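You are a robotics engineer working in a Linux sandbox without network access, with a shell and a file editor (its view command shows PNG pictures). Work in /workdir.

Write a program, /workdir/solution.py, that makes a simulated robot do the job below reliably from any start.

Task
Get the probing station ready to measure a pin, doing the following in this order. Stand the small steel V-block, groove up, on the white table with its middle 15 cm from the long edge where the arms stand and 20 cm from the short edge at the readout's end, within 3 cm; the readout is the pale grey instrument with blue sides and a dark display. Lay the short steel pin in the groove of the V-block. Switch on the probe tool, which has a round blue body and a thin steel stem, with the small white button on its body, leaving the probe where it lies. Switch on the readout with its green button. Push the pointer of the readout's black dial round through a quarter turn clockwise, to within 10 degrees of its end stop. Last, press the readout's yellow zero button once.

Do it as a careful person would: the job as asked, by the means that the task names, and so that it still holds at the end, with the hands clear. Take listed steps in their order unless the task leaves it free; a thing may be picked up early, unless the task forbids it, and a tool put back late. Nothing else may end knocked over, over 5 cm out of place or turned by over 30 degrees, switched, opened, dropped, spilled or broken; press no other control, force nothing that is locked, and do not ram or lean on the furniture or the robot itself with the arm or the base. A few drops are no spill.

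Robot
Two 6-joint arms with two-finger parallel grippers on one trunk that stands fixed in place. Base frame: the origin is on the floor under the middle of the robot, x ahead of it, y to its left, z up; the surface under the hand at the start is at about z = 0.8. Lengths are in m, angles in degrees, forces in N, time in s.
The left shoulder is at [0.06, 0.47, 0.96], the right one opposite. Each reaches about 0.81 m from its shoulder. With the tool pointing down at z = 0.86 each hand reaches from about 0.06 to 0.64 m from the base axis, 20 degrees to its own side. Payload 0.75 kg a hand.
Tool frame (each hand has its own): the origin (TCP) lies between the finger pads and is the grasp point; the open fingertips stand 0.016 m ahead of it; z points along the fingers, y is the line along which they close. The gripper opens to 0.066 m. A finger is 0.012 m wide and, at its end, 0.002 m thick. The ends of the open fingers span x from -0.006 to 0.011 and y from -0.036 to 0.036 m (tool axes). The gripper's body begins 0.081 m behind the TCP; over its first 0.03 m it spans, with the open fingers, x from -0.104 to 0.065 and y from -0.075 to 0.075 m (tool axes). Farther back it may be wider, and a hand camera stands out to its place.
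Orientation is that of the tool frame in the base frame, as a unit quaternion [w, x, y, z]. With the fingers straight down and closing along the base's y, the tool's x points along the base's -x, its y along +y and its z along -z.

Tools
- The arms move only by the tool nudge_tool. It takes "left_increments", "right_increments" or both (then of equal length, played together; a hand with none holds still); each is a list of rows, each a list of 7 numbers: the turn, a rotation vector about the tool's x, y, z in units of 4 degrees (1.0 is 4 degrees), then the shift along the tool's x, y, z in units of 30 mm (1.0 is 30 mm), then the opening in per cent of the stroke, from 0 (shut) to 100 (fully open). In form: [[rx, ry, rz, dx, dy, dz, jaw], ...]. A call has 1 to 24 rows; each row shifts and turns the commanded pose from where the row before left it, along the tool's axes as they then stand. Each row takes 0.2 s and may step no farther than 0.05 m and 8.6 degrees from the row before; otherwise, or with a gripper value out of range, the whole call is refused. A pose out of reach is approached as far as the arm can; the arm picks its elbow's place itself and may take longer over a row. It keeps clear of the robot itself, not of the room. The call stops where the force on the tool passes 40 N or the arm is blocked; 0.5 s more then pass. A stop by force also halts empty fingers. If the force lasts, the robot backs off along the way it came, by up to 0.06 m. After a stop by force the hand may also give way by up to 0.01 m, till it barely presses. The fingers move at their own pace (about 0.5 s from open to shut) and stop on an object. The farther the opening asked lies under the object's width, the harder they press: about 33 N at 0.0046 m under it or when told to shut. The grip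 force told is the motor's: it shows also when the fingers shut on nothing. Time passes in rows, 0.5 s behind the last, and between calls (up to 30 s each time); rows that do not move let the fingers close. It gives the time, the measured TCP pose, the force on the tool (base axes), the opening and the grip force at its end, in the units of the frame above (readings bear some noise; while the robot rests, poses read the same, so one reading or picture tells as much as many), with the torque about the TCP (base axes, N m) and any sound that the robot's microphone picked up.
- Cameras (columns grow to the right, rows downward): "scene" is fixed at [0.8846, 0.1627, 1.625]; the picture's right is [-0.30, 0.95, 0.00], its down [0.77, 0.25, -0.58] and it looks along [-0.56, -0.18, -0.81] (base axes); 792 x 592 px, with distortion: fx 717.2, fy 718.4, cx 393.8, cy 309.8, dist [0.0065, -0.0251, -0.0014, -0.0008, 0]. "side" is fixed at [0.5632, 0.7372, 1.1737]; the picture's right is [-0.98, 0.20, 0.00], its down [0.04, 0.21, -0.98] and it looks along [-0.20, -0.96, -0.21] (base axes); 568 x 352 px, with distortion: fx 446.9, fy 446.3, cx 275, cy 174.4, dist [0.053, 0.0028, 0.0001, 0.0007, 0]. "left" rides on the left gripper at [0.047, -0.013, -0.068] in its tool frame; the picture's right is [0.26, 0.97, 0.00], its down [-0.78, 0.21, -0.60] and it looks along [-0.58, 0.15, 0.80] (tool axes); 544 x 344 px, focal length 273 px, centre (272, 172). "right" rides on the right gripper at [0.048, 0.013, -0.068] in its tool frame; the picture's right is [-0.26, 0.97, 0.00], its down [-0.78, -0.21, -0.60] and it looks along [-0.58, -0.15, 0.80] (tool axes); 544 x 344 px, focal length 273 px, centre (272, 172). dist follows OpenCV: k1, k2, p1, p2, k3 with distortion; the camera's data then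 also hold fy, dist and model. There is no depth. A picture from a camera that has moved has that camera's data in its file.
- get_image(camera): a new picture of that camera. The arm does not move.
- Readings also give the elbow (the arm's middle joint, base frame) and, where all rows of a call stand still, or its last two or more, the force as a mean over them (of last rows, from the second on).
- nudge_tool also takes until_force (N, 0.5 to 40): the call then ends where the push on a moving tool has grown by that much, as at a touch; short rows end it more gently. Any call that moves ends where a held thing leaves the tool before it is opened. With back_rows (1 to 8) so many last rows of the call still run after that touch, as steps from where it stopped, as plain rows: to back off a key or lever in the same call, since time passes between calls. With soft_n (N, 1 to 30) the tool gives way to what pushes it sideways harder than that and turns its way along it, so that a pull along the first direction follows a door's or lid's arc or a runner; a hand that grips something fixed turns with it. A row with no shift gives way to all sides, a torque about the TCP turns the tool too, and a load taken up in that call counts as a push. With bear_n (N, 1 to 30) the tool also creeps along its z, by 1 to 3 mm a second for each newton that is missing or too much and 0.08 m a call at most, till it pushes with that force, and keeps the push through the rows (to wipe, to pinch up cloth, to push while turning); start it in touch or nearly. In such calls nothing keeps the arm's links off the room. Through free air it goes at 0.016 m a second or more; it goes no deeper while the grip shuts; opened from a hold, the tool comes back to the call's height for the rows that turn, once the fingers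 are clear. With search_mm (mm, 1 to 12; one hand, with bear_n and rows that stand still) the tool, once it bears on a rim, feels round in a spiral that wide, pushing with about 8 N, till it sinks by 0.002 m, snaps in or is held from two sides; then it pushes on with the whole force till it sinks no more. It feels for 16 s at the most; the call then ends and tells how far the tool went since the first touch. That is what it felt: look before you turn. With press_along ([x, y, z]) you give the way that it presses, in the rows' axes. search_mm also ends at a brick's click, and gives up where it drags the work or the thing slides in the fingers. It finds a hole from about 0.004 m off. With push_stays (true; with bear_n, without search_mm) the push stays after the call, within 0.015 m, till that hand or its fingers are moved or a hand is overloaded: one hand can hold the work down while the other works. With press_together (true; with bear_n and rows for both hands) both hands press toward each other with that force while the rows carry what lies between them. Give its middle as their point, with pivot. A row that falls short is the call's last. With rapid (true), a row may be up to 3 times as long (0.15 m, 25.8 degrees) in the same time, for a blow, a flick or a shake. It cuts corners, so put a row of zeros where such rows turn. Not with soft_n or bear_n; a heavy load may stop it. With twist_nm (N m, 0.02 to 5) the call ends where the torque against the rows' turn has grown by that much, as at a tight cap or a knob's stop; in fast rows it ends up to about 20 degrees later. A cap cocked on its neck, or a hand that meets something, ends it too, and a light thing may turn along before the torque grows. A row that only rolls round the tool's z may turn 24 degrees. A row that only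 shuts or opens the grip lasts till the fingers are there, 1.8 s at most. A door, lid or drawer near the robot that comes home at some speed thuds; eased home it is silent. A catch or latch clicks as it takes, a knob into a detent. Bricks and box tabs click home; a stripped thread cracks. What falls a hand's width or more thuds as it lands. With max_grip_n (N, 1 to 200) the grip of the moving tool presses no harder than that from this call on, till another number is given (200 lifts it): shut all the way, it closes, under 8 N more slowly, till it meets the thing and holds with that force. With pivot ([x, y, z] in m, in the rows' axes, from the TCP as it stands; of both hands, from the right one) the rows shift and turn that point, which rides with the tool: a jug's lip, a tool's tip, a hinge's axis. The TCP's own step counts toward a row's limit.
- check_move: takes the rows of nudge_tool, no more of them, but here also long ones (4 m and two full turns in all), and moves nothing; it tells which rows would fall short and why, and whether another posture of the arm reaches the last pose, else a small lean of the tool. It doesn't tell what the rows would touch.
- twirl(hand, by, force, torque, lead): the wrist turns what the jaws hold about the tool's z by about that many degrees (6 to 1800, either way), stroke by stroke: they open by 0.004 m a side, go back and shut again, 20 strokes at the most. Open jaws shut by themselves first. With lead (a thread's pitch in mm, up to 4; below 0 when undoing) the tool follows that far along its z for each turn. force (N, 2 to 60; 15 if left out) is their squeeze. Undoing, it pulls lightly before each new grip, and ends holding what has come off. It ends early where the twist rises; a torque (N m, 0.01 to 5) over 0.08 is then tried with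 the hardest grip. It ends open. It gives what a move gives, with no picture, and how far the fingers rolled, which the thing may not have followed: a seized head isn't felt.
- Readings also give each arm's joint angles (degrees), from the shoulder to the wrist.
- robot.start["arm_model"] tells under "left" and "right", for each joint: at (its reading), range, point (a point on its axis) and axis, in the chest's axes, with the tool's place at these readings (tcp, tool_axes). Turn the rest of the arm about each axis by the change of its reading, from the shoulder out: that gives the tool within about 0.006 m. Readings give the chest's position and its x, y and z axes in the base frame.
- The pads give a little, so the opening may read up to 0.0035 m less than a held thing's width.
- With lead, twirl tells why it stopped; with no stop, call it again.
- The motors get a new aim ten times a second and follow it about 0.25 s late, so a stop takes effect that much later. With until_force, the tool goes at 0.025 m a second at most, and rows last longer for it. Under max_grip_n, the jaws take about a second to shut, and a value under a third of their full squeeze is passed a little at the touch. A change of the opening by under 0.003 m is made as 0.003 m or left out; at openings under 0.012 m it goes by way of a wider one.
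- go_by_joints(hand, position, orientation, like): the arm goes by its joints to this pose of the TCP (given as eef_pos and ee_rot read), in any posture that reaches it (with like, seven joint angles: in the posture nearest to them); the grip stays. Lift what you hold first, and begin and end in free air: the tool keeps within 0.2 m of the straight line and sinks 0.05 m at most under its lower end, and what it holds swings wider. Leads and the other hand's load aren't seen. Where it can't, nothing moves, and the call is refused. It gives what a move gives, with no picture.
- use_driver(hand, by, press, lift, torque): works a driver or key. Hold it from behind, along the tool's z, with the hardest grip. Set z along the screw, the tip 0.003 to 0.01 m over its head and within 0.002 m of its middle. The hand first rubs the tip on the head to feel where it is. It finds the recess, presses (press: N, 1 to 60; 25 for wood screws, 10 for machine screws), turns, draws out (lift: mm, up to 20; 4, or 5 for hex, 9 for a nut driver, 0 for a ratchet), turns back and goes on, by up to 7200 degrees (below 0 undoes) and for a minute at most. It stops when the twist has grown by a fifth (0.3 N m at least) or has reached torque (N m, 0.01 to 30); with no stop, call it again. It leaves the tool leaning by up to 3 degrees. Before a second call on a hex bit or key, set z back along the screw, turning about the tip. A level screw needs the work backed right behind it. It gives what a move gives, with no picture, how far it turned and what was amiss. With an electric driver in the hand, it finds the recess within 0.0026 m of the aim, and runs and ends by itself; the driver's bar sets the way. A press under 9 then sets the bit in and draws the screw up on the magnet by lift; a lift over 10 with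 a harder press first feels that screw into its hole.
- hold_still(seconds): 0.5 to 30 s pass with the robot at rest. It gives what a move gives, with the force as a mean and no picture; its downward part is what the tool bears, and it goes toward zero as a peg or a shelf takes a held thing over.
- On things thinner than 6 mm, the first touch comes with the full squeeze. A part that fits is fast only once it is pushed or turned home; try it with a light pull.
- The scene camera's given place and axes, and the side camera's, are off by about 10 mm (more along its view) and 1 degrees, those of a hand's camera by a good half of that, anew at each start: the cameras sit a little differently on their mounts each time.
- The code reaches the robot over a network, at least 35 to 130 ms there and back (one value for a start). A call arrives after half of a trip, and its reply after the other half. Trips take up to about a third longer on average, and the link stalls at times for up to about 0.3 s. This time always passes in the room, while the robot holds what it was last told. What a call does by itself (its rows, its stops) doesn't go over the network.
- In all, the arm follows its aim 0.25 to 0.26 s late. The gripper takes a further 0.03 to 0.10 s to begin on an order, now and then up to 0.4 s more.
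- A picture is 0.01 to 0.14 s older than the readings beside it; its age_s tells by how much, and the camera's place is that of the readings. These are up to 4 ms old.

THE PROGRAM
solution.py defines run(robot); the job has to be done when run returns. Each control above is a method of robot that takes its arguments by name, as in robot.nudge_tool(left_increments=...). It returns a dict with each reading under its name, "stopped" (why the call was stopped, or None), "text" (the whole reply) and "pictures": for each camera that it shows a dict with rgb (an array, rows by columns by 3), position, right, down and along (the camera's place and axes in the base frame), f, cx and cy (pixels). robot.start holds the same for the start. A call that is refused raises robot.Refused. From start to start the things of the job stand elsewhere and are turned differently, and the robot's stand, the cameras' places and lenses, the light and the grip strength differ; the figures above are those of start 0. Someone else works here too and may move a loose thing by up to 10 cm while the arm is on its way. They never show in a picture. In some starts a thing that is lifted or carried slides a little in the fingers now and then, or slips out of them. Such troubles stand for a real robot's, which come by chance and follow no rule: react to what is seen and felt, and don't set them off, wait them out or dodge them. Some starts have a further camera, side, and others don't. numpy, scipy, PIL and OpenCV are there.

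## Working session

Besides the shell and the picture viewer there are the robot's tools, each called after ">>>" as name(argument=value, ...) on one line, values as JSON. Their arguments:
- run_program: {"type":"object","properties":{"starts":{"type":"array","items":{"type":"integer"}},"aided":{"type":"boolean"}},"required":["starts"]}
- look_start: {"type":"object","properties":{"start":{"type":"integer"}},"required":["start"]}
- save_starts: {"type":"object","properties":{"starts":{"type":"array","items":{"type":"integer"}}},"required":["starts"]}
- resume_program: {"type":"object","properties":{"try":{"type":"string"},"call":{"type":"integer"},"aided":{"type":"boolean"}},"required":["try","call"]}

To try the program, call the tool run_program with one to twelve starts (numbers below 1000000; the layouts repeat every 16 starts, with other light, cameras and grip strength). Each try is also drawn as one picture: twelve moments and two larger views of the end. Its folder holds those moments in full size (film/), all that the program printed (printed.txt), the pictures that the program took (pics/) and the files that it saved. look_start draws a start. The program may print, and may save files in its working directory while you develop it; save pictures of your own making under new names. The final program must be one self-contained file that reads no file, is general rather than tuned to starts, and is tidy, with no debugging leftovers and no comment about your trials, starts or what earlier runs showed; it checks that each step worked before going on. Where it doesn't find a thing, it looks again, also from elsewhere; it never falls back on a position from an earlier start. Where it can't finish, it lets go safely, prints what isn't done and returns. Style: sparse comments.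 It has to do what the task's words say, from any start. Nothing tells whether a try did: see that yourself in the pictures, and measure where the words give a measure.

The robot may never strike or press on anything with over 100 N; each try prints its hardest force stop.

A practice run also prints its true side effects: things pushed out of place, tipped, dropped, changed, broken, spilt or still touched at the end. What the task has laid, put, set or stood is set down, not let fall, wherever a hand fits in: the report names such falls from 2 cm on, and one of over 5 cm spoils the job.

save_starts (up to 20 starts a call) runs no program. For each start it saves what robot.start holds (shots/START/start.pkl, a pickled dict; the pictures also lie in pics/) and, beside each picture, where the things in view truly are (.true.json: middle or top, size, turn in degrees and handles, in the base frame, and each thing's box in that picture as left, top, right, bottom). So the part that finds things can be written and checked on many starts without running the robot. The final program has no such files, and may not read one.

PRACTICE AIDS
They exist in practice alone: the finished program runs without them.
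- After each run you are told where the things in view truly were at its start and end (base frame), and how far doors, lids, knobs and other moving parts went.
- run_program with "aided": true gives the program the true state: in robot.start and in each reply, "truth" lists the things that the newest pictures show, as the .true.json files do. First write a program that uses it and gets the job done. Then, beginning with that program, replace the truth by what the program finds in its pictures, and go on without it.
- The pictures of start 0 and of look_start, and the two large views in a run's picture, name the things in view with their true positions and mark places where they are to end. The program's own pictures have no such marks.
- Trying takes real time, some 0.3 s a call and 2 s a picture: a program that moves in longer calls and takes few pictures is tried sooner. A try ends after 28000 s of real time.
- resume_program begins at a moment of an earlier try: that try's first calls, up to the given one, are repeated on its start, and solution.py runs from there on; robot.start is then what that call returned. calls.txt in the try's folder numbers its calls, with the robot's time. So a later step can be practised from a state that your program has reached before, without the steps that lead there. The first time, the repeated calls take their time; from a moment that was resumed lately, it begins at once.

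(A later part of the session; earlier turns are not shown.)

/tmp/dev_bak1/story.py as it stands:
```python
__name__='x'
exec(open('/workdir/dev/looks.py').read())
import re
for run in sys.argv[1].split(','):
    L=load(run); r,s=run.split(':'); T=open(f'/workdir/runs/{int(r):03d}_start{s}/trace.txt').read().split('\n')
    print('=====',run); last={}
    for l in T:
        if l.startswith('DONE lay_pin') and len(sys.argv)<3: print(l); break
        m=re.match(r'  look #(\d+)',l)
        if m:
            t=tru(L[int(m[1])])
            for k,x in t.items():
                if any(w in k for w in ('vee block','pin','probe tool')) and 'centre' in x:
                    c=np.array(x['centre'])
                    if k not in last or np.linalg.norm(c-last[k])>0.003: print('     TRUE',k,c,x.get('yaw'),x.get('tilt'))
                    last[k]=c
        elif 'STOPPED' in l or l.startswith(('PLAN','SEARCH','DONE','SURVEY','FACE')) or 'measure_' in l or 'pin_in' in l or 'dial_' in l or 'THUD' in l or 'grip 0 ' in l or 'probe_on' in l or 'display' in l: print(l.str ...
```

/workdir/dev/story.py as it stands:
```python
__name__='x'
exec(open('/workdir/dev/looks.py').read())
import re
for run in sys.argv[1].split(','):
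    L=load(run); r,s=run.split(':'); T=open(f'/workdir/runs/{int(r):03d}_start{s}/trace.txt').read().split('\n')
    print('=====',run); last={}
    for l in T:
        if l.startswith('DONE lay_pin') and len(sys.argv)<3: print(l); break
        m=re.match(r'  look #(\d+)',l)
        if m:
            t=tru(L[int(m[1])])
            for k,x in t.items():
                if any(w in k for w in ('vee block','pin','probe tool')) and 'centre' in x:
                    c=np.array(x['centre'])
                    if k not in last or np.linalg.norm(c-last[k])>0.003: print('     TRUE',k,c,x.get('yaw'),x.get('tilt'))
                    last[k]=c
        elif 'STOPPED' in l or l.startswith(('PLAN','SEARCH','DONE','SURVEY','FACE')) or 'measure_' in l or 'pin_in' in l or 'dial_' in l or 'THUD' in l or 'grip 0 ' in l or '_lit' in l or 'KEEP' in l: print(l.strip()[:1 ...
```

>>> run_program(starts=[21,37,53,39,25,35], aided=true)

```text
start 21: the program ran to its end; ended at 259 s after 158 calls; force stops 1, the hardest at 40 N; side effects: none; picture: runs/020_start21/film.png
truly, at the start (base frame, m): vee block middle [0.58, 0.054, 0.816], turned -97.0 degrees; table readout end top [0.608, -0.071, 0.8], turned -45.0 degrees; steel dowel pin middle [0.544, -0.092, 0.804], turned -45.0 degrees; probe power button middle [0.521, 0.224, 0.865], slid to -0.0 (shut 0.0, open 0.002); readout power button middle [0.605, 0.31, 0.918], slid to -0.0 (shut 0.0, open 0.002); readout mode dial middle [0.689, 0.233, 0.924], turned to 0.0 degrees (shut 0.0, open 90.0); readout zero button middle [0.639, 0.276, 0.918], slid to -0.0 (shut 0.0, open 0.002); probe roller middle [0.407, 0.11, 0.832], turned to -0.0 degrees (shut 0.0, open 360.0); probe tool middle [0.468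, 0.171, 0.832], turned -45.0 degrees
truly, at the end (base frame, m): vee block middle [0.49, 0.044, 0.816], turned -72.0 degrees; table readout end top [0.608, -0.071, 0.8], turned -45.0 degrees; steel dowel pin middle [0.489, 0.043, 0.823], turned 108.0 degrees; probe power button middle [0.521, 0.223, 0.865], slid to -0.0 (shut 0.0, open 0.002); readout power button middle [0.605, 0.31, 0.918], slid to -0.0 (shut 0.0, open 0.002); readout mode dial middle [0.689, 0.233, 0.924], turned to 90.0 degrees (shut 0.0, open 90.0); readout zero button middle [0.639, 0.276, 0.918], slid to -0.0 (shut 0.0, open 0.002)
truly, parts that move: probe power button slides from 0 (shut) to 2 (open) mm: -0 at the start, -0 to 1.9 on the way, -0 at the end; readout power button slides from 0 (shut) to 2 (open) mm: -0 at the start, -0 to 1.2 on the way, -0 at the end; readout mode dial turns from 0 (shut) to 90 (open) degrees: 0 at the start, 0 to 90 on the way, 90 at the end; readout zero button slides from 0 (shut) to 2 (open) mm: -0 at the start, -0 to 0.9 on the way, -0 at the end; probe roller turns from 0 (shut) to 360 (open) degrees: -0 at the start, -0 to -0 on the way, -0 at the end
stops 1 looks 21 plans 5 ['DONE keep_block t=258.7']

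start 37: the program ran to its end; ended at 223 s after 140 calls; force stops 0; side effects: none; picture: runs/020_start37/film.png
truly, at the start (base frame, m): vee block middle [0.58, 0.054, 0.816], turned -97.0 degrees; table readout end top [0.608, -0.071, 0.8], turned -45.0 degrees; steel dowel pin middle [0.544, -0.092, 0.804], turned -45.0 degrees; probe power button middle [0.521, 0.224, 0.865], slid to -0.0 (shut 0.0, open 0.002); readout power button middle [0.605, 0.31, 0.918], slid to -0.0 (shut 0.0, open 0.002); readout mode dial middle [0.689, 0.233, 0.924], turned to 0.0 degrees (shut 0.0, open 90.0); readout zero button middle [0.639, 0.276, 0.918], slid to -0.0 (shut 0.0, open 0.002); probe roller middle [0.407, 0.11, 0.832], turned to -0.0 degrees (shut 0.0, open 360.0); probe tool middle [0.468, 0.171, 0.832], turned -45.0 degrees
truly, at the end (base frame, m): vee block middle [0.499, 0.053, 0.816], turned 161.0 degrees; table readout end top [0.608, -0.071, 0.8], turned -45.0 degrees; steel dowel pin middle [0.498, 0.051, 0.823], turned -19.0 degrees; probe power button middle [0.521, 0.223, 0.865], slid to -0.0 (shut 0.0, open 0.002); readout power button middle [0.605, 0.31, 0.918], slid to -0.0 (shut 0.0, open 0.002); readout mode dial middle [0.689, 0.233, 0.924], turned to 90.0 degrees (shut 0.0, open 90.0); readout zero button middle [0.639, 0.276, 0.918], slid to -0.0 (shut 0.0, open 0.002)
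truly, parts that move: probe power button slides from 0 (shut) to 2 (open) mm: -0 at the start, -0 to 2 on the way, -0 at the end; readout power button slides from 0 (shut) to 2 (open) mm: -0 at the start, -0 to 2 on the way, -0 at the end; readout mode dial turns from 0 (shut) to 90 (open) degrees: 0 at the start, 0 to 90 on the way, 90 at the end; readout zero button slides from 0 (shut) to 2 (open) mm: -0 at the start, -0 to 2 on the way, -0 at the end; probe roller turns from 0 (shut) to 360 (open) degrees: -0 at the start, -0 to -0 on the way, -0 at the end; bench supply switch turns from 0 (shut) to 90 (open) degrees: 90 at the start, 90 to 90 on the way, 90 at the end
stops 0 looks 21 plans 7 ['DONE keep_block t=222.6']

start 53: the program ran to its end; ended at 155 s after 71 calls; force stops 0; side effects: none; picture: runs/020_start53/film.png
truly, at the start (base frame, m): vee block middle [0.58, 0.054, 0.816], turned -97.0 degrees; table readout end top [0.608, -0.071, 0.8], turned -45.0 degrees; steel dowel pin middle [0.544, -0.092, 0.804], turned -45.0 degrees; probe power button middle [0.521, 0.224, 0.865], slid to -0.0 (shut 0.0, open 0.002); readout power button middle [0.605, 0.31, 0.918], slid to -0.0 (shut 0.0, open 0.002); readout mode dial middle [0.689, 0.233, 0.924], turned to 0.0 degrees (shut 0.0, open 90.0); readout zero button middle [0.639, 0.276, 0.918], slid to -0.0 (shut 0.0, open 0.002); probe roller middle [0.407, 0.11, 0.832], turned to -0.0 degrees (shut 0.0, open 360.0); probe tool middle [0.468, 0.171, 0.832], turned -45.0 degrees
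truly, at the end (base frame, m): vee block middle [0.491, 0.043, 0.816], turned -72.0 degrees; table readout end top [0.608, -0.071, 0.8], turned -45.0 degrees; steel dowel pin middle [0.496, 0.044, 0.823], turned -72.0 degrees; probe power button middle [0.521, 0.224, 0.865], slid to -0.0 (shut 0.0, open 0.002); readout power button middle [0.605, 0.31, 0.918], slid to -0.0 (shut 0.0, open 0.002); readout mode dial middle [0.689, 0.233, 0.924], turned to 0.0 degrees (shut 0.0, open 90.0); readout zero button middle [0.639, 0.276, 0.918], slid to -0.0 (shut 0.0, open 0.002)
truly, parts that move: probe power button slides from 0 (shut) to 2 (open) mm: -0 at the start, -0 to -0 on the way, -0 at the end; readout power button slides from 0 (shut) to 2 (open) mm: -0 at the start, -0 to -0 on the way, -0 at the end; readout mode dial turns from 0 (shut) to 90 (open) degrees: 0 at the start, 0 to 0 on the way, 0 at the end; readout zero button slides from 0 (shut) to 2 (open) mm: -0 at the start, -0 to -0 on the way, -0 at the end; probe roller turns from 0 (shut) to 360 (open) degrees: -0 at the start, -0 to -0 on the way, -0 at the end
Stopped: the V-block is out of reach. Not done: lay the pin in the groove, check the V-block's place, switch on the probe, switch on the readout, turn the dial, press the zero button, check the V-block's place at the end.
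stops 0 looks 11 plans 5 ['DONE stand_block t=80.1']

start 39: the program ran to its end; ended at 222 s after 146 calls; force stops 0; side effects: none; picture: runs/020_start39/film.png
truly, at the start (base frame, m): vee block middle [0.647, -0.059, 0.816], turned -36.0 degrees; table readout end top [0.608, -0.071, 0.8], turned -45.0 degrees; steel dowel pin middle [0.544, -0.092, 0.804], turned -45.0 degrees; probe power button middle [0.521, 0.224, 0.865], slid to -0.0 (shut 0.0, open 0.002); readout power button middle [0.605, 0.31, 0.918], slid to -0.0 (shut 0.0, open 0.002); readout mode dial middle [0.689, 0.233, 0.924], turned to 0.0 degrees (shut 0.0, open 90.0); readout zero button middle [0.639, 0.276, 0.918], slid to -0.0 (shut 0.0, open 0.002); probe roller middle [0.407, 0.11, 0.832], turned to -0.0 degrees (shut 0.0, open 360.0); probe tool middle [0.468, 0.171, 0.832], turned -45.0 degrees
truly, at the end (base frame, m): vee block middle [0.499, 0.042, 0.816], turned -40.0 degrees; table readout end top [0.608, -0.071, 0.8], turned -45.0 degrees; steel dowel pin middle [0.498, 0.041, 0.823], turned -40.0 degrees; probe power button middle [0.52, 0.224, 0.865], slid to -0.0 (shut 0.0, open 0.002); readout power button middle [0.605, 0.31, 0.918], slid to -0.0 (shut 0.0, open 0.002); readout mode dial middle [0.689, 0.233, 0.924], turned to 90.0 degrees (shut 0.0, open 90.0); readout zero button middle [0.639, 0.276, 0.918], slid to -0.0 (shut 0.0, open 0.002)
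truly, parts that move: probe power button slides from 0 (shut) to 2 (open) mm: -0 at the start, -0 to 2 on the way, -0 at the end; readout power button slides from 0 (shut) to 2 (open) mm: -0 at the start, -0 to 0.9 on the way, -0 at the end; readout mode dial turns from 0 (shut) to 90 (open) degrees: 0 at the start, 0 to 90 on the way, 90 at the end; readout zero button slides from 0 (shut) to 2 (open) mm: -0 at the start, -0 to 1.5 on the way, -0 at the end; probe roller turns from 0 (shut) to 360 (open) degrees: -0 at the start, -0 to -0 on the way, -0 at the end; bench supply switch turns from 0 (shut) to 90 (open) degrees: 90 at the start, 90 to 90 on the way, 90 at the end
stops 0 looks 19 plans 4 ['DONE keep_block t=222.3']

start 25: the program ran to its end; ended at 200 s after 128 calls; force stops 0; side effects: none; picture: runs/020_start25/film.png
truly, at the start (base frame, m): vee block middle [0.498, -0.091, 0.816], turned 155.0 degrees; table readout end top [0.38, -0.08, 0.8], turned -90.0 degrees; steel dowel pin middle [0.32, -0.05, 0.804], turned -90.0 degrees; probe power button middle [0.527, 0.19, 0.865], slid to -0.0 (shut 0.0, open 0.002); readout power button middle [0.647, 0.191, 0.918], slid to -0.0 (shut 0.0, open 0.002); readout mode dial middle [0.652, 0.078, 0.924], turned to 0.0 degrees (shut 0.0, open 90.0); readout zero button middle [0.647, 0.143, 0.918], slid to -0.0 (shut 0.0, open 0.002); probe roller middle [0.365, 0.19, 0.832], turned to -0.0 degrees (shut 0.0, open 360.0); eraser middle [0.3, -0.17, 0.806], turned -90.0 degrees; probe tool middle [0.452, 0.19, 0.832], turned -90.0 degrees; masking tape middle [0.35, -0.35, 0.812], turned -90.0 degrees
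truly, at the end (base frame, m): vee block middle [0.375, 0.081, 0.816], turned 162.0 degrees; table readout end top [0.38, -0.08, 0.8], turned -90.0 degrees; steel dowel pin middle [0.374, 0.078, 0.823], turned 162.0 degrees; probe power button middle [0.527, 0.189, 0.865], slid to -0.0 (shut 0.0, open 0.002); readout power button middle [0.647, 0.191, 0.918], slid to -0.0 (shut 0.0, open 0.002); readout mode dial middle [0.652, 0.078, 0.924], turned to 90.0 degrees (shut 0.0, open 90.0); readout zero button middle [0.647, 0.143, 0.918], slid to -0.0 (shut 0.0, open 0.002); marker pen middle [0.35, -0.5, 0.809], turned -90.0 degrees; masking tape middle [0.35, -0.35, 0.812], turned -90.0 degrees; probe roller middle [0.365, 0.19, 0.832], turned to -0.0 degrees (shut 0.0, open 360.0); reference ball middle [0.53, -0.3, 0.844], turned -90.0 degrees
truly, parts that move: probe power button slides from 0 (shut) to 2 (open) mm: -0 at the start, -0 to 1.7 on the way, -0 at the end; readout power button slides from 0 (shut) to 2 (open) mm: -0 at the start, -0 to 1.6 on the way, -0 at the end; readout mode dial turns from 0 (shut) to 90 (open) degrees: 0 at the start, 0 to 90 on the way, 90 at the end; readout zero button slides from 0 (shut) to 2 (open) mm: -0 at the start, -0 to 0.9 on the way, -0 at the end; probe roller turns from 0 (shut) to 360 (open) degrees: -0 at the start, -0 to -0 on the way, -0 at the end
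stops 0 looks 18 plans 4 ['DONE keep_block t=199.6']

start 35: the program ran to its end; ended at 259 s after 164 calls; force stops 0; side effects: none; picture: runs/020_start35/film.png
truly, at the start (base frame, m): vee block middle [0.385, -0.041, 0.816], turned -91.0 degrees; table readout end top [0.38, -0.08, 0.8], turned -90.0 degrees; steel dowel pin middle [0.32, -0.05, 0.804], turned -90.0 degrees; probe power button middle [0.526, 0.19, 0.865], slid to -0.0 (shut 0.0, open 0.002); readout power button middle [0.647, 0.191, 0.918], slid to -0.0 (shut 0.0, open 0.002); readout mode dial middle [0.652, 0.078, 0.924], turned to 0.0 degrees (shut 0.0, open 90.0); readout zero button middle [0.647, 0.143, 0.918], slid to -0.0 (shut 0.0, open 0.002); probe roller middle [0.365, 0.19, 0.832], turned to -0.0 degrees (shut 0.0, open 360.0); eraser middle [0.3, -0.17, 0.806], turned -90.0 degrees; probe tool middle [0.452, 0.19, 0.832], turned -90.0 degrees
truly, at the end (base frame, m): vee block middle [0.372, 0.077, 0.816], turned 39.0 degrees; table readout end top [0.38, -0.08, 0.8], turned -90.0 degrees; steel dowel pin middle [0.383, 0.064, 0.823], turned 39.0 degrees; probe power button middle [0.527, 0.189, 0.865], slid to -0.0 (shut 0.0, open 0.002); readout power button middle [0.647, 0.191, 0.918], slid to -0.0 (shut 0.0, open 0.002); readout mode dial middle [0.652, 0.078, 0.924], turned to 90.0 degrees (shut 0.0, open 90.0); readout zero button middle [0.647, 0.143, 0.918], slid to -0.0 (shut 0.0, open 0.002); marker pen middle [0.35, -0.5, 0.809], turned -90.0 degrees; masking tape middle [0.35, -0.35, 0.812], turned -90.0 degrees; probe roller middle [0.365, 0.189, 0.832], turned to -0.0 degrees (shut 0.0, open 360.0); reference ball middle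 [0.53, -0.3, 0.844], turned -90.0 degrees
truly, parts that move: probe power button slides from 0 (shut) to 2 (open) mm: -0 at the start, -0 to 2 on the way, -0 at the end; readout power button slides from 0 (shut) to 2 (open) mm: -0 at the start, -0 to 1.9 on the way, -0 at the end; readout mode dial turns from 0 (shut) to 90 (open) degrees: 0 at the start, 0 to 90 on the way, 90 at the end; readout zero button slides from 0 (shut) to 2 (open) mm: -0 at the start, -0 to 1.1 on the way, -0 at the end; probe roller turns from 0 (shut) to 360 (open) degrees: -0 at the start, -0 to -0 on the way, -0 at the end; bench supply switch turns from 0 (shut) to 90 (open) degrees: 90 at the start, 90 to 90 on the way, 90 at the end
stops 0 looks 21 plans 5 ['DONE keep_block t=258.4']
```

```bash
cd /workdir; export OMP_NUM_THREADS=1; python3 dev/res.py 20; python3 dev/story.py 20:53,20:35 | cut -c1-200; grep -n -B6 -A4 STOPPED runs/020_start21/trace.txt | cut -c1-170
```

```text
21 goal err [ 1. 10.] block err 5 pin off 1 | grips 0.0396 0.0064 | held 0.92 | groove 0.24 | lcd 0.175 | panel 0.70 | dial 1 2 90 | clicks 3 | stops force | searches 1 thud 0
25 goal err [-9.  4.] block err 5 pin off 3 | grips 0.0395 0.0065 | held 0.62 | groove 0.20 | lcd 0.054 | panel 0.73 | dial -3 87 | clicks 3 | stops  | searches 0 thud 0
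35 goal err [-7.  8.] block err 9 pin off 17 | grips 0.0399 0.0399 0.0065 | held 0.68 | groove 0.11 | lcd 0.070 | panel 0.76 | dial -2 87 | clicks 3 | stops  | searches 1 thud 0
37 goal err [ 1. 14.] block err 12 pin off 2 | grips 0.0396 0.0061 | held 0.96 | groove 0.10 | lcd 0.208 | panel 0.76 | dial 1 90 | clicks 3 | stops  | searches 1 thud 0
39 goal err [ 5. -2.] block err 4 pin off 1 | grips 0.0397 0.0066 | held 0.92 | groove 0.19 | lcd 0.211 | panel 0.71 | dial 1 46 89 | clicks 3 | stops  | searches 0 thud 0
53 goal err [0. 9.] block err 4 pin off 5 | grips 0.0398 0.0066 | held 0.91 | groove 0.02 | lcd  | panel - | dial  | clicks 0 | stops  | searches 2 thud 0
===== 20:53
SEARCH readout [0.686  0.238  0.7854 0.     0.     0.    ]
SEARCH table's edge (array([0.2529, 0.0842, 0.8   ]), np.float64(0.7853981633974483), True)
     TRUE vee block [0.58  0.054 0.816] -97.0 0
     TRUE steel dowel pin [ 0.544 -0.092  0.804] -45.0 90
     TRUE probe tool [0.468 0.171 0.832] -45.0 90
SEARCH V-block [0.5696 0.0672 0.     0.     0.     0.    ]
SURVEY goal [0.4953 0.0516 0.8   ] shift [-0.0051  0.0028  0.    ] block [569.6  67.2   0.    0.    0.    0. ] pin [532.4 -75.6  45.    0.    0.    0. ] probe [0.514 0.23
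PLAN left tilt 44 turn 0 heading 20 to [0.495 0.052] cost 9.1
measure_block #1 [586.   64.6 174.9  -2.7   1.1   1.1] share 0.88
     TRUE vee block [0.528 0.056 0.816] -98.0 0
measure_block #2 None share 0.00
measure_block #2 None share 0.00
SEARCH V-block [0.5204 0.0696 3.0107 0.     0.     0.    ]
PLAN left tilt 40 turn 180 heading 20 to [0.495 0.052] cost 8.4
measure_block #3 [534.7  66.5 173.8  -3.2   1.    1.1] share 0.90
measure_block #4 [533.6  64.2 174.1  -4.1   1.3   1. ] share 0.86
grip 0 -> 0.0398
     TRUE vee block [0.491 0.042 0.816] -72.0 0
measure_block #5 [495.3  50.6  19.5  -2.9   0.4   0.8] share 0.76
PLAN right tilt 44 turn 0 heading 20 to [0.495 0.051] cost 4.5
DONE stand_block t=80.1
PLAN right tilt 44 turn 0 heading 20 to [0.495 0.051] cost 4.5
PLAN right tilt 44 turn 0 heading 20 to [0.495 0.051] cost 4.5
measure_pin #6 [ 544.4 -102.    43.     0.     0.     0. ] [0.5  0.08]
measure_pin #7 [ 546.8 -103.2   50.5    0.     0.     0. ] [0.48 0.01]
grip 0 -> 0.0066
     TRUE steel dowel pin [0.481 0.06  0.854] -79.0 92
remeasure_block #8 [499.1  29.6  16.   -5.3  -0.4   2.8] share 0.91
     TRUE steel dowel pin [0.496 0.044 0.823] -72.0 90
measure_block #9 [485.8  29.1  16.    1.9  -0.4   2.3] share 0.46
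pin_in_groove #9 False 0.02
SEARCH pin [ 0.9176 -0.1284  2.618   0.      0.      0.    ]
===== 20:35
SEARCH readout [ 0.642   0.058  -0.0262  0.      0.      0.    ]
SEARCH table's edge (array([0.2221, 0.2545, 0.8   ]), np.float64(0.0), True)
     TRUE vee block [ 0.385 -0.041  0.816] -91.0 0
     TRUE steel dowel pin [ 0.32  -0.05   0.804] -90.0 90
     TRUE probe tool [0.452 0.19  0.832] -90.0 90
SEARCH V-block [ 0.3776 -0.0312  0.      0.      0.      0.    ]
SURVEY goal [0.373  0.0882 0.8   ] shift [0.0009 0.0337 0.    ] block [377.6 -31.2   0.    0.    0.    0. ] pin [309.2 -39.6   7.5   0.    0.    0. ] probe [0.52  0.202 0
PLAN right tilt 32 turn 0 heading 70 to [0.373 0.088] cost 6.6
measure_block #1 [395.1 -58.2  -3.1  -2.4  -3.1   1.3] share 0.85
measure_block #2 [395.3 -56.1  -3.   -3.9  -3.5   0.9] share 0.94
grip 0 -> 0.0399
     TRUE vee block [0.369 0.102 0.816] -21.0 0
measure_block #3 [370.6  80.1  69.4   1.1  -1.8   1.6] share 0.41
SEARCH V-block [0.362  0.1128 1.1781 0.     0.     0.    ]
PLAN left tilt 8 turn 180 heading 310 to [0.373 0.088] cost 5.4
measure_block #4 [369.2 106.6  70.8   1.3   1.6   3.5] share 0.68
measure_block #5 [369.9 108.3  70.7  -0.4   2.2   4.3] share 0.88
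grip 0 -> 0.0399
     TRUE vee block [0.373 0.077 0.816] 39.0 0
measure_block #6 [372.1  85.3 130.6  -4.1   1.    0.7] share 0.86
PLAN left tilt 8 turn 0 heading 311 to [0.372 0.085] cost 5.1
DONE stand_block t=109.1
PLAN left tilt 8 turn 0 heading 311 to [0.372 0.085] cost 5.1
PLAN left tilt 8 turn 0 heading 311 to [0.372 0.085] cost 5.1
measure_pin #7 [312.8 -39.6  -2.    0.    0.    0. ] [0.56 0.05]
measure_pin #8 [316.4 -39.6  -2.    0.    0.    0. ] [0.47 0.  ]
grip 0 -> 0.0065
     TRUE steel dowel pin [0.368 0.079 0.856] 40.0 91
remeasure_block #9 [379.3  79.9 130.6  -4.8  -0.6   0.6] share 0.68
     TRUE steel dowel pin [0.383 0.064 0.823] 39.0 90
measure_block #10 [371.8  84.7 130.3  -4.3   1.2   0.9] share 0.85
pin_in_groove #10 True 0.11
DONE lay_pin t=152.8
40-    measure_block #4 [562.8 -13.7 172.6  -4.3   1.    0.5] share 0.84
41-      line l [ 0.562 -0.014  0.852] err [-1.   0.1 -0.2] q [ 53.  61.  42. -44.  49.  67.] F [-18.  23.   3.] op 0.066
42-      line l [ 0.562 -0.014  0.82 ] err [-0.4  1.5 -0.1] q [ 53.  64.  42. -46.  47.  70.] F [-16.  20.   6.] op 0.066
43-      line l [ 0.562 -0.014  0.82 ] err [ 0.3  0.7 -0.2] q [ 53.  64.  42. -47.  47.  70.] F [-16.  22.   6.] op 0.066
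44-      grip 0 -> 0.0396
45-      line l [ 0.563 -0.013  0.85 ] err [ -4.4   3.9 -29. ] q [ 53.  64.  41. -44.  49.  67.] F [  8. -12. -19.] op 0.0396
46:      STOPPED left stopped in row 2 (left hand): the force on the tool passed its limit at 40 N (the readings are from after the stop); the commanded pose is now the m
47-      line l [0.495 0.052 0.822] err [ 61.  -61.6  -0.3] q [ 53.  64.  41. -43.  49.  67.] F [-10.  15.  -2.] op 0.0396
48-      line l [0.495 0.052 0.822] err [ 0.3 -0.7  1.5] q [ 58.  56.  59. -53.  65. 101.] F [ 11. -16.  -8.] op 0.0396
49-      line l [0.495 0.052 0.822] err [-0.2 -0.3  1.5] q [ 58.  56.  59. -53.  65. 101.] F [ 3. -2. -6.] op 0.0396
50-      line l [0.495 0.052 0.819] err [ 0.3 -0.4  4.5] q [ 58.  56.  59. -53.  65. 101.] F [-5.  5. 10.] op 0.0396
```

```bash
cd /workdir; export OMP_NUM_THREADS=1; python3 dev/looks.py 20:53 'range(5,11)' 3 1.0; sed -n '1,/^PANEL = /p' dev/see.py
```

```text
TABLE = 0.8
BLOCK = np.array([0.050, 0.040, 0.032])
APEX = 0.0175
PIN_RADIUS, PIN_LENGTH = 0.004, 0.040


class Top:
    """A picture redrawn from above on the level z; columns run along `yaw`."""

    def __init__(self, view, z, centre, radius, step, yaw=0.0):
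        self.half, self.step = int(radius / step), step
        self.origin, self.axes = np.r_[centre[:2], z], about_z(yaw)
        ticks = np.arange(2 * self.half + 1)
        self.points = self.point(*np.meshgrid(ticks, ticks))
        pixels = view.project(self.points)
        blur = np.clip(0.4 * step * view.scale(self.origin), 0.5, 2.0)
        rgb = sample(cv2.GaussianBlur(view.rgb, (0, 0), blur), pixels)
        self.clear = cv2.erode(sample(view.clear, pixels), np.ones((5, 5))) > 0.99
        self.log = np.log((rgb + 8) / (view.white + 8)).astype(np.float32)
        self.light = self.log.mean(2)

    def point(self, column, row):
        local = np.stack([column - self.half, row - self.half, 0 * row], -1)
        return self.origin + self.step * local @ self.axes.T

    def slope(self, blur):
        smooth = cv2.GaussianBlur(self.light, (0, 0), blur)
        return [cv2.Sobel(smooth, -1, *d) / 8 * self.clear for d in ((1, 0), (0, 1))]

    def spot(self, image, inner, outer):
        """Means over a disc and over a ring round each pixel."""
        n = int(outer[1] / self.step) + 1
        r = np.hypot(*np.mgrid[-n:n + 1, -n:n + 1]) * self.step
        clear = self.clear.astype(np.float32)
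        kernels = [k / k.sum() for k in (1.0 * (r <= inner), 1.0 * ((r >= outer[0]) & (r <= outer[1])))]
        return [cv2.filter2D(image * clear, -1, k) / np.maximum(cv2.filter2D(clear, -1, k), 0.3) for k in kernels]


def block_model():
    """Edge samples of the V-block, groove along x, with the normals of the faces that show them."""
    l, w, h = BLOCK[0] / 2, BLOCK[1] / 2, BLOCK[2]
    profile = np.array([(0, -w, 0), (0, -w, h), (0, 0.006 - w, h), (0, 0, APEX),
                        (0, w - 0.006, h), (0, w, h), (0, w, 0)])
    sides = np.roll(profile, -1, 0) - profile
    normals = np.cross([1, 0, 0], sides)
    edges, faces = [], []
    for i, corner in enumerate(profile):
        parts = [(segment(corner - [l, 0, 0], corner + [l, 0, 0], 12), normals[i - 1])]
        for end in np.array([[l, 0, 0], [-l, 0, 0]]):
            count = max(2, int(np.linalg.norm(sides[i]) / 0.004))
            parts.append((segment(corner + end, corner + end + sides[i], count, 0.15), end))
        for samples, other in parts:
            edges.append(samples)
            faces += [(normals[i], other)] * len(samples)
    return np.concatenate(edges), np.array(faces)


BLOCK_EDGES, BLOCK_FACES = block_model()


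def block_outline(eye):
    facing = ((eye - BLOCK_EDGES[:, :1]) * BLOCK_FACES).sum(-1) > 0
    x, y, z = np.abs(BLOCK_EDGES[:, 0]).T
    hollow = (x < BLOCK[0] / 2 - 1e-4) & (y < 1e-4)
    return BLOCK_EDGES[np.where(hollow, facing.all(1), facing.any(1))]


def pin_outline(eye):
    axis, end = UP * PIN_RADIUS, np.array([PIN_LENGTH / 2, 0, 0])
    side = np.cross([1, 0, 0], eye - axis)
    side *= PIN_RADIUS / np.linalg.norm(side)
    lines = [segment(axis + k * side - end, axis + k * side + end, 12, 0.05) for k in (-0.9, 0, 0.9)]
    ends = [segment(axis + k * end - side, axis + k * end + side, 4, 0.25) for k in (-1, 1)]
    return np.concatenate(lines + ends)


def steel_field(top):
    """Edge directions (angles doubled), what is not bare table, and what is not steel."""
    dx, dy = top.slope(0.7)
    ridge = cv2.Canny((1000 * dx).astype(np.int16), (1000 * dy).astype(np.int16), 8, 8, L2gradient=True) > 0
    power = dx ** 2 + dy ** 2
    edges = np.dstack([dx ** 2 - dy ** 2, 2 * dx * dy]) * (ridge / (power + 0.022 ** 2))[..., None]
    edges = 2.5 * cv2.GaussianBlur(edges, (0, 0), 1.0)
    edges /= np.maximum(np.linalg.norm(edges, axis=2, keepdims=True), 1)
    busy = np.maximum(ridge * np.clip(np.sqrt(power) / 0.03 - 1, 0, 1), np.clip(-0.3 - 0.5 * top.light, 0, 0.2))
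    foreign = np.maximum((np.ptp(top.log, axis=2) - 0.45) / 0.3, (-top.light - 1.2) / 0.4)
    field = np.dstack([edges, busy, np.clip(foreign, 0, 1)]).astype(np.float32)
    field[~top.clear] = 0, 0, 0.03, 0.2
    return field


def stencil(view, outline, place, top, size):
    """What steel_field should look like round a thing at (x, y, yaw, z)."""
    turn, origin = about_z(place[2]), np.array([place[0], place[1], place[3]])
    points = outline((view.p - origin) @ turn) @ turn.T + origin
    flat = view.p + (points - view.p) * (top.origin[2] - view.p[2]) / np.minimum(points[..., 2:] - view.p[2], -1e-3)
    pixels = (flat - origin)[..., :2] / top.step + size
    angle = 2 * np.arctan2(*(pixels[:, 1] - pixels[:, 0]).T[::-1])
    at = np.clip(pixels[:, 0].round().astype(np.int32), 0, 2 * size)
    result = np.zeros((2 * size + 1, 2 * size + 1, 4), np.float32)
    np.add.at(result[..., :2], (at[:, 1], at[:, 0]), -np.stack([np.cos(angle), np.sin(angle)], 1) / len(at))
    outside = cv2.fillConvexPoly(np.ones(result.shape[:2], np.uint8), cv2.convexHull(at), 0)
    gap = cv2.distanceTransform(outside, cv2.DIST_L2, 3) * top.step
    ring = (gap > 0.006) & (gap < 0.014)
    result[ring, 2] = -700 / max(ring.sum(), 1) / np.sqrt((gap == 0).sum()) / 7
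    result[gap == 0, 3] = -1 / (gap == 0).sum()
    return result


def scan(view, outline, centre, radius, z=TABLE, yaws=np.radians(np.arange(0, 180, 7.5))):
    """Places (score, x, y, yaw) near the centre where the outline fits the picture, best first."""
    middle = z + outline(UP)[..., 2].mean()
    step, size = 0.0012, 50
    cell = int(np.clip(0.1 * (view.p[2] - z), 0.01, max(radius, 0.01)) / step)
    count = int(np.ceil(radius / (2 * cell * step) - 0.5))
    top = Top(view, middle, centre, ((2 * count + 1) * cell + size + 2) * step, step)
    field, found = steel_field(top), []
    for row in top.half + 2 * cell * np.arange(-count, count + 1):
        for column in top.half + 2 * cell * np.arange(-count, count + 1):
            patch = field[row - cell - size:row + cell + size + 1, column - cell - size:column + cell + size + 1]
            core = np.s_[row - cell - 8:row + cell + 9, column - cell - 8:column + cell + 9]
            if (top.clear[core] & (top.light[core] > -0.7) & (np.abs(field[core][..., :2]).max(2) > 0.3)).sum() < 20:
                continue
            x, y, _ = top.point(column, row)
            scores = np.array([cv2.matchTemplate(patch, stencil(view, outline, (x, y, yaw, z), top, size),
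                                                 cv2.TM_CCORR) for yaw in yaws])
            k, i, j = np.unravel_index(scores.argmax(), scores.shape)
            found.append((scores.max(), *top.point(column + j - cell, row + i - cell)[:2], yaws[k]))
    kept = []
    for item in sorted(found, reverse=True):
        if all(np.hypot(item[1] - other[1], item[2] - other[2]) > 0.025 for other in kept):
            kept.append(item)
    return np.array(kept).reshape(-1, 4)


# The readout's frame: origin under the dial's middle, x toward its back, y toward the green button.
PANEL = 0.915
```

View /workdir/pics/a.png

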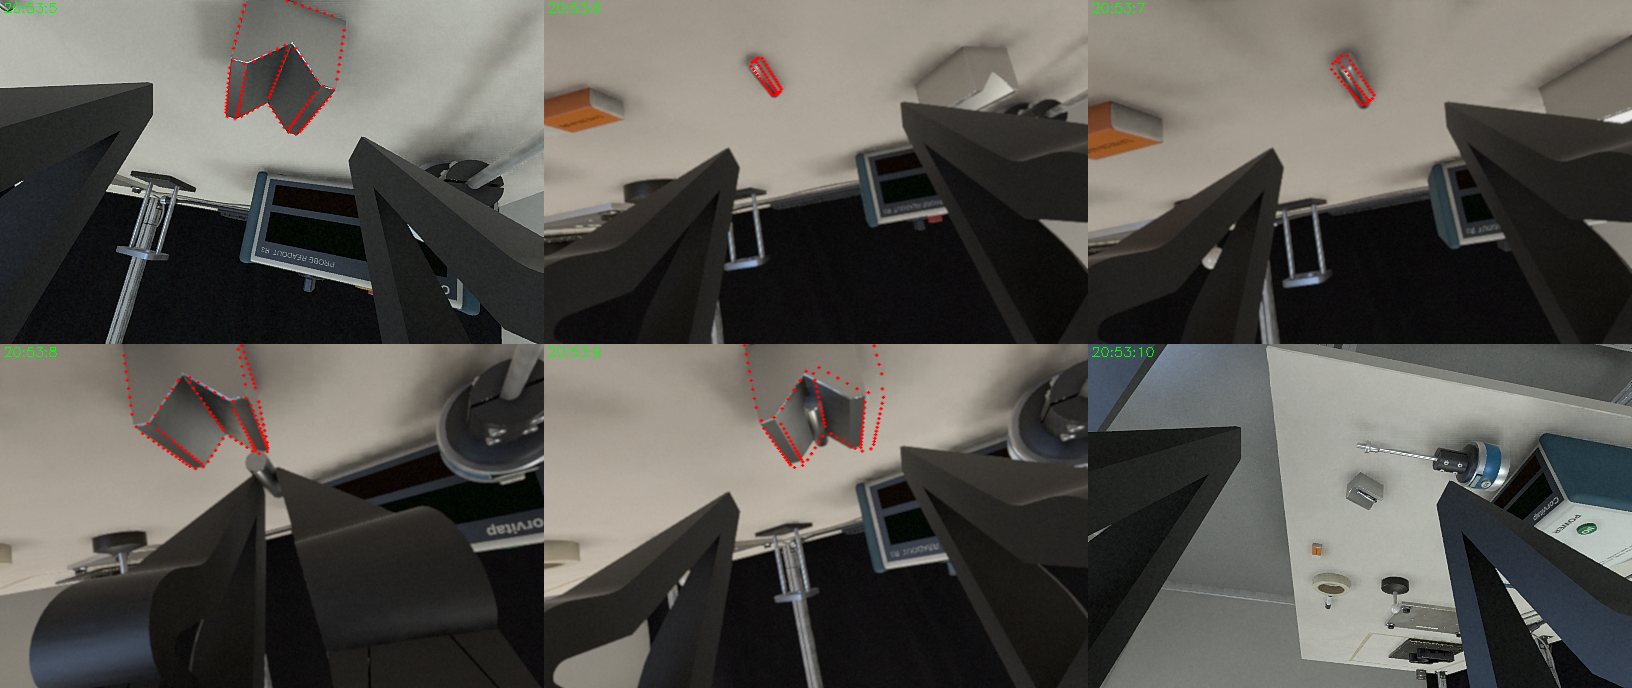

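```bash
cd /workdir; export OMP_NUM_THREADS=1; python3 dev/looks.py 20:35 '[3,4,6,8,9,10]' 3 1.0; sed -n '/^def place_of/,/^def probe_lit/p' dev/see.py; cat dev/cam.py
```

```text
def place_of(view, points, x, z):
    """Points of a thing at x = (x, y, yaw, dz, rx, ry); rx and ry take up the hand's unread lean."""
    placed = points @ about_z(x[2]).T + [x[0], x[1], z + x[3]]
    return (placed - view.pivot) @ rot([x[4], x[5], 0]).T + view.pivot


def fit_thing(view, outline, x, z, ranges=(0.004, 0.003, 0.002, 0.001, 0), contrast=None):
    origin = np.array([x[0], x[1], z])
    edges = outline((view.p - origin) @ about_z(x[2]))
    return fit_edges(view, lambda x: place_of(view, edges, x, z), x, [0.02, 0.02, 0.2, 0.004, 0.05, 0.05],
                     np.maximum(view.scale(origin) * np.array(ranges), 2), np.r_[x[:4], 0, 0], contrast)


def shift_thing(view, outline, x, z, steps, heights, contrast=None):
    edges = place_of(view, outline((view.p - [x[0], x[1], z]) @ about_z(x[2])), x, z)
    shift = best_shift(view, edges, np.array(list(product(steps, steps, heights - x[3]))), contrast)
    return x + np.insert(np.r_[shift, 0, 0], 2, 0)


def measure_block(view, centre, radius):
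    """The block's place in a close picture, or None."""
    across = np.cross(UP, np.r_[centre[:2], 0] - view.p)
    best, share = None, 0.0
    for lean in np.radians([0, 3.5, -3.5])[:, None] * across / np.linalg.norm(across):
        for score, *guess in scan(view.levelled(lean), block_outline, centre, radius)[:1]:
            x, met = fit_thing(view, block_outline, np.r_[guess, 0, lean[:2]], TABLE)
            if score > 0.15 and met > share and abs(x[3]) < 0.02:
                best, share = x, met
        if share > 0.7:
            break
    measure_block.last = best, share
    return best if share > 0.45 else None


def remeasure_block(view, block):
    """The block's place, if it is still near the given one; half of it may be hidden."""
    fits = []
    for turn in (0, 0.08, -0.08):
        x = shift_thing(view, block_outline, np.r_[block[:2], block[2] + turn, 0, 0, 0], TABLE,
                        np.linspace(-0.024, 0.024, 49), np.linspace(-0.006, 0.006, 3))
        fits.append(fit_thing(view, block_outline, x, TABLE))
    x, share = remeasure_block.last = max(fits, key=lambda fit: fit[1])
    return x if share > 0.5 else None


def measure_pin(view, centre, radius):
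    found = scan(view, pin_outline, centre, radius)
    measure_pin.last = found
    if not len(found) or found[0, 0] < 0.25:
        return None
    fine = scan(view, pin_outline, found[0, 1:3], 0, yaws=found[0, 3] + np.radians(np.arange(-8, 9, 2)))
    return np.r_[np.r_[fine, found][0, 1:], 0, 0, 0]


def pin_in_groove(view, block):
    """The faces of an empty groove are evenly lit; the pin shows streaks on both sides of its axis."""
    axis = np.array([0, 0, APEX + PIN_RADIUS * np.sqrt(2)])
    eye = (view.p - [block[0], block[1], TABLE]) @ about_z(block[2]) - axis
    side = np.cross([1, 0, 0], eye) / np.linalg.norm(eye[1:])
    along, across = np.mgrid[-0.014:0.014:28j, -0.006:0.006:25j][..., None]
    pixels = view.project(place_of(view, axis + along * [1, 0, 0] + across * side, block, TABLE))
    light = np.log(sample(view.rgb.mean(2), pixels) + 20).reshape(4, 7, -1).mean(1)
    streaks = np.abs(light[:, 4:] + light[:, :-4] - 2 * light[:, 2:-2])
    pin_in_groove.last = min(streaks[:, :5].mean(), streaks[:, -5:].mean())
    return pin_in_groove.last > 0.055


def probe_lit(view, button, yaw):


class View:
    """A picture with its camera."""

    def __init__(self, picture):
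        self.rgb = picture["rgb"].astype(np.float32)
        axes = np.array([picture["right"], picture["down"], picture["along"]]).T
        self.R = Rotation.from_matrix(axes).as_matrix()
        self.p = np.array(picture["position"], float)
        self.f = np.array([picture["f"], picture.get("fy", picture["f"])])
        self.c = np.array([picture["cx"], picture["cy"]])
        self.dist = np.array(picture["dist"], float) if "dist" in picture else None
        self.size = np.array(self.rgb.shape[1::-1])
        self.clear = np.ones(self.rgb.shape[:2], np.float32)
        self.pivot = self.p
        light = self.rgb.mean(2)
        low, high = np.percentile(light, [80, 95])
        self.white = self.rgb[(light >= low) & (light <= high)].mean(0)

    def project(self, points):
        local = (points - self.p) @ self.R
        xy = local[..., :2] / np.maximum(local[..., 2:], 1e-3)
        if self.dist is not None:
            k1, k2, p1, p2, k3 = self.dist
            x, y = xy[..., 0], xy[..., 1]
            r2 = np.minimum(x * x + y * y, 1.0)
            xy = xy * (1 + r2 * (k1 + r2 * (k2 + r2 * k3)))[..., None] + np.stack(
                [2 * p1 * x * y + p2 * (r2 + 2 * x * x), p1 * (r2 + 2 * y * y) + 2 * p2 * x * y], -1)
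        return xy * self.f + self.c

    def hit(self, pixels, z):
        """Where the pixels' rays meet the level z."""
        xy = (np.asarray(pixels, float) - self.c) / self.f
        if self.dist is not None:
            xy = cv2.undistortPoints(xy.reshape(-1, 1, 2), np.eye(3), self.dist).reshape(xy.shape)
        rays = np.concatenate([xy, np.ones_like(xy[..., :1])], -1) @ self.R.T
        return self.p + rays * (z - self.p[2]) / np.minimum(rays[..., 2:], -1e-3)

    def hide(self, points, margin=0):
        """Leaves out the part of the picture that these points span."""
        hull = cv2.convexHull(np.clip(self.project(points), -3000, 3000).astype(np.int32))
        cv2.fillConvexPoly(self.clear, hull, 0)
        cv2.polylines(self.clear, [hull], True, 0, 2 * margin + 1)

    def levelled(self, lean):
        view, turn = copy.copy(self), rot(-np.asarray(lean))
        view.p, view.R = self.pivot + turn @ (self.p - self.pivot), turn @ self.R
        return view

    def scale(self, point):
        """Pixels to the metre at the point."""
        return self.f[0] / max((point - self.p) @ self.R[:, 2], 0.02)


def sample(image, pixels):
    flat = np.clip(pixels.reshape(-1, 2), -9, 9999).astype(np.float32)
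    count = len(flat)
    flat = np.pad(flat, ((0, -count % 512), (0, 0))).reshape(-1, 512, 2)
    values = cv2.remap(image, flat, None, cv2.INTER_LINEAR, borderValue=0)
    return values.reshape((-1,) + image.shape[2:])[:count].reshape(pixels.shape[:-1] + image.shape[2:])


def segment(a, b, count, margin=0.1):
    """Edge samples: pairs of a point and one a little farther along."""
    a, b = np.array(a, float), np.array(b, float)
    points = a + np.linspace(margin, 1 - margin, count)[:, None] * (b - a)
    return np.stack([points, points + 0.01 * (b - a)], 1)


def circle(centre, radius, count, u=(1, 0, 0), v=(0, 1, 0), span=(0, 2 * np.pi)):
    angles = np.linspace(*span, count, endpoint=False)[:, None, None] + np.array([0, 0.02])[:, None]
    return np.array(centre) + radius * (np.cos(angles) * u + np.sin(angles) * v)


def edge_pixels(view, edges):
    """Places in the picture, and normals there."""
    pixels = view.project(edges)
    along = pixels[..., 1, :] - pixels[..., 0, :]
    along /= np.linalg.norm(along, axis=-1, keepdims=True) + 1e-12
    return pixels[..., 0, :], np.stack([-along[..., 1], along[..., 0]], -1)


def best_shift(view, edges, shifts, contrast=None):
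    """The shift that lays the edges best on steps in the picture; `contrast` as for fit_edges."""
    colours = cv2.GaussianBlur(np.log(view.rgb + 15), (0, 0), 1.5 if contrast is None else 2.5)
    at, normal = edge_pixels(view, edges + shifts[:, None, None])
    step = sum(sample(cv2.Sobel(colours, -1, 1 - k, k), at) * normal[..., k, None] for k in (0, 1))
    strength = np.abs(step.mean(-1)) / 0.12 if contrast is None else (step * contrast).sum(-1) / 0.6
    seen = sample(view.clear, at)
    return shifts[((np.tanh(strength) * seen).sum(1) / np.maximum(seen.sum(1), 0.5 * len(edges))).argmax()]


def fit_edges(view, model, x, spread, ranges, prior=None, contrast=None):
    """Fits model(x)'s edges to the picture's; gives x and the share of edges that were met.

    `contrast` gives for each edge the colour weights of the step expected along its normal.
    """
    x = np.array(x, float)
    prior, spread = x.copy() if prior is None else prior, np.array(spread, float)
    smooth = cv2.GaussianBlur(view.rgb, (0, 0), 0.8)
    for extent in ranges:
        at, normal = edge_pixels(view, model(x))
        offsets = np.arange(-extent - 1.5, extent + 1.6, 0.5)
        along = np.stack([normal[:, 1], -normal[:, 0]], -1)
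        lines = at[:, None] + offsets[:, None] * normal[:, None]
        profile = sum(sample(smooth, lines + k * along[:, None]) for k in (-1.5, 0, 1.5)) / 3
        step = (profile[:, 4:] - profile[:, :-4]) / 2
        if contrast is None:
            strength = np.sqrt((step ** 2).mean(-1))
        else:
            strength = np.maximum((step * contrast[:, None]).sum(-1), 0)
        strength *= sample(view.clear, lines[:, 2:-2]) > 0.99
        left, mid, right = strength[:, :-2], strength[:, 1:-1], strength[:, 2:]
        offsets = offsets[3:-3]
        peaks = (mid >= left) & (mid > right) & (left > 0) & (right > 0)
        best = np.argmax(np.sqrt(mid) * peaks * np.exp(-(offsets / extent) ** 2), 1)
        rows = np.arange(len(at))
        a, b, c = left[rows, best], mid[rows, best], right[rows, best]
        found = offsets[best] + 0.25 * (a - c) / np.minimum(a - 2 * b + c, -1e-6)
        trust = peaks[rows, best] * np.clip(b / 3.0 - 0.25, 0, 1)
        found = np.where(trust > 0, found, 0.0)
        J = np.stack([((view.project(model(x + d)[:, 0]) - at) * normal).sum(1) * 1e3
                      for d in np.diag(spread) * 1e-3], 1)
        move = np.zeros(len(x))
        for _ in range(6):
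            miss = found - J @ move
            weight = 0.5 * trust / (1 + (miss / max(0.7, 0.25 * extent)) ** 2) ** 2
            move = np.linalg.solve(J.T @ (J * weight[:, None]) + np.eye(len(x)),
                                   J.T @ (weight * found) + (prior - x) / spread)
        x += move * spread
    seen = sample(view.clear, at) > 0.99
    met = trust * (np.abs(found - J @ move) < 1.0)
    fit_edges.last = (at, normal, found, trust, J, move)
    return x, met[seen].sum() / max(seen.sum(), 0.5 * len(at))
```

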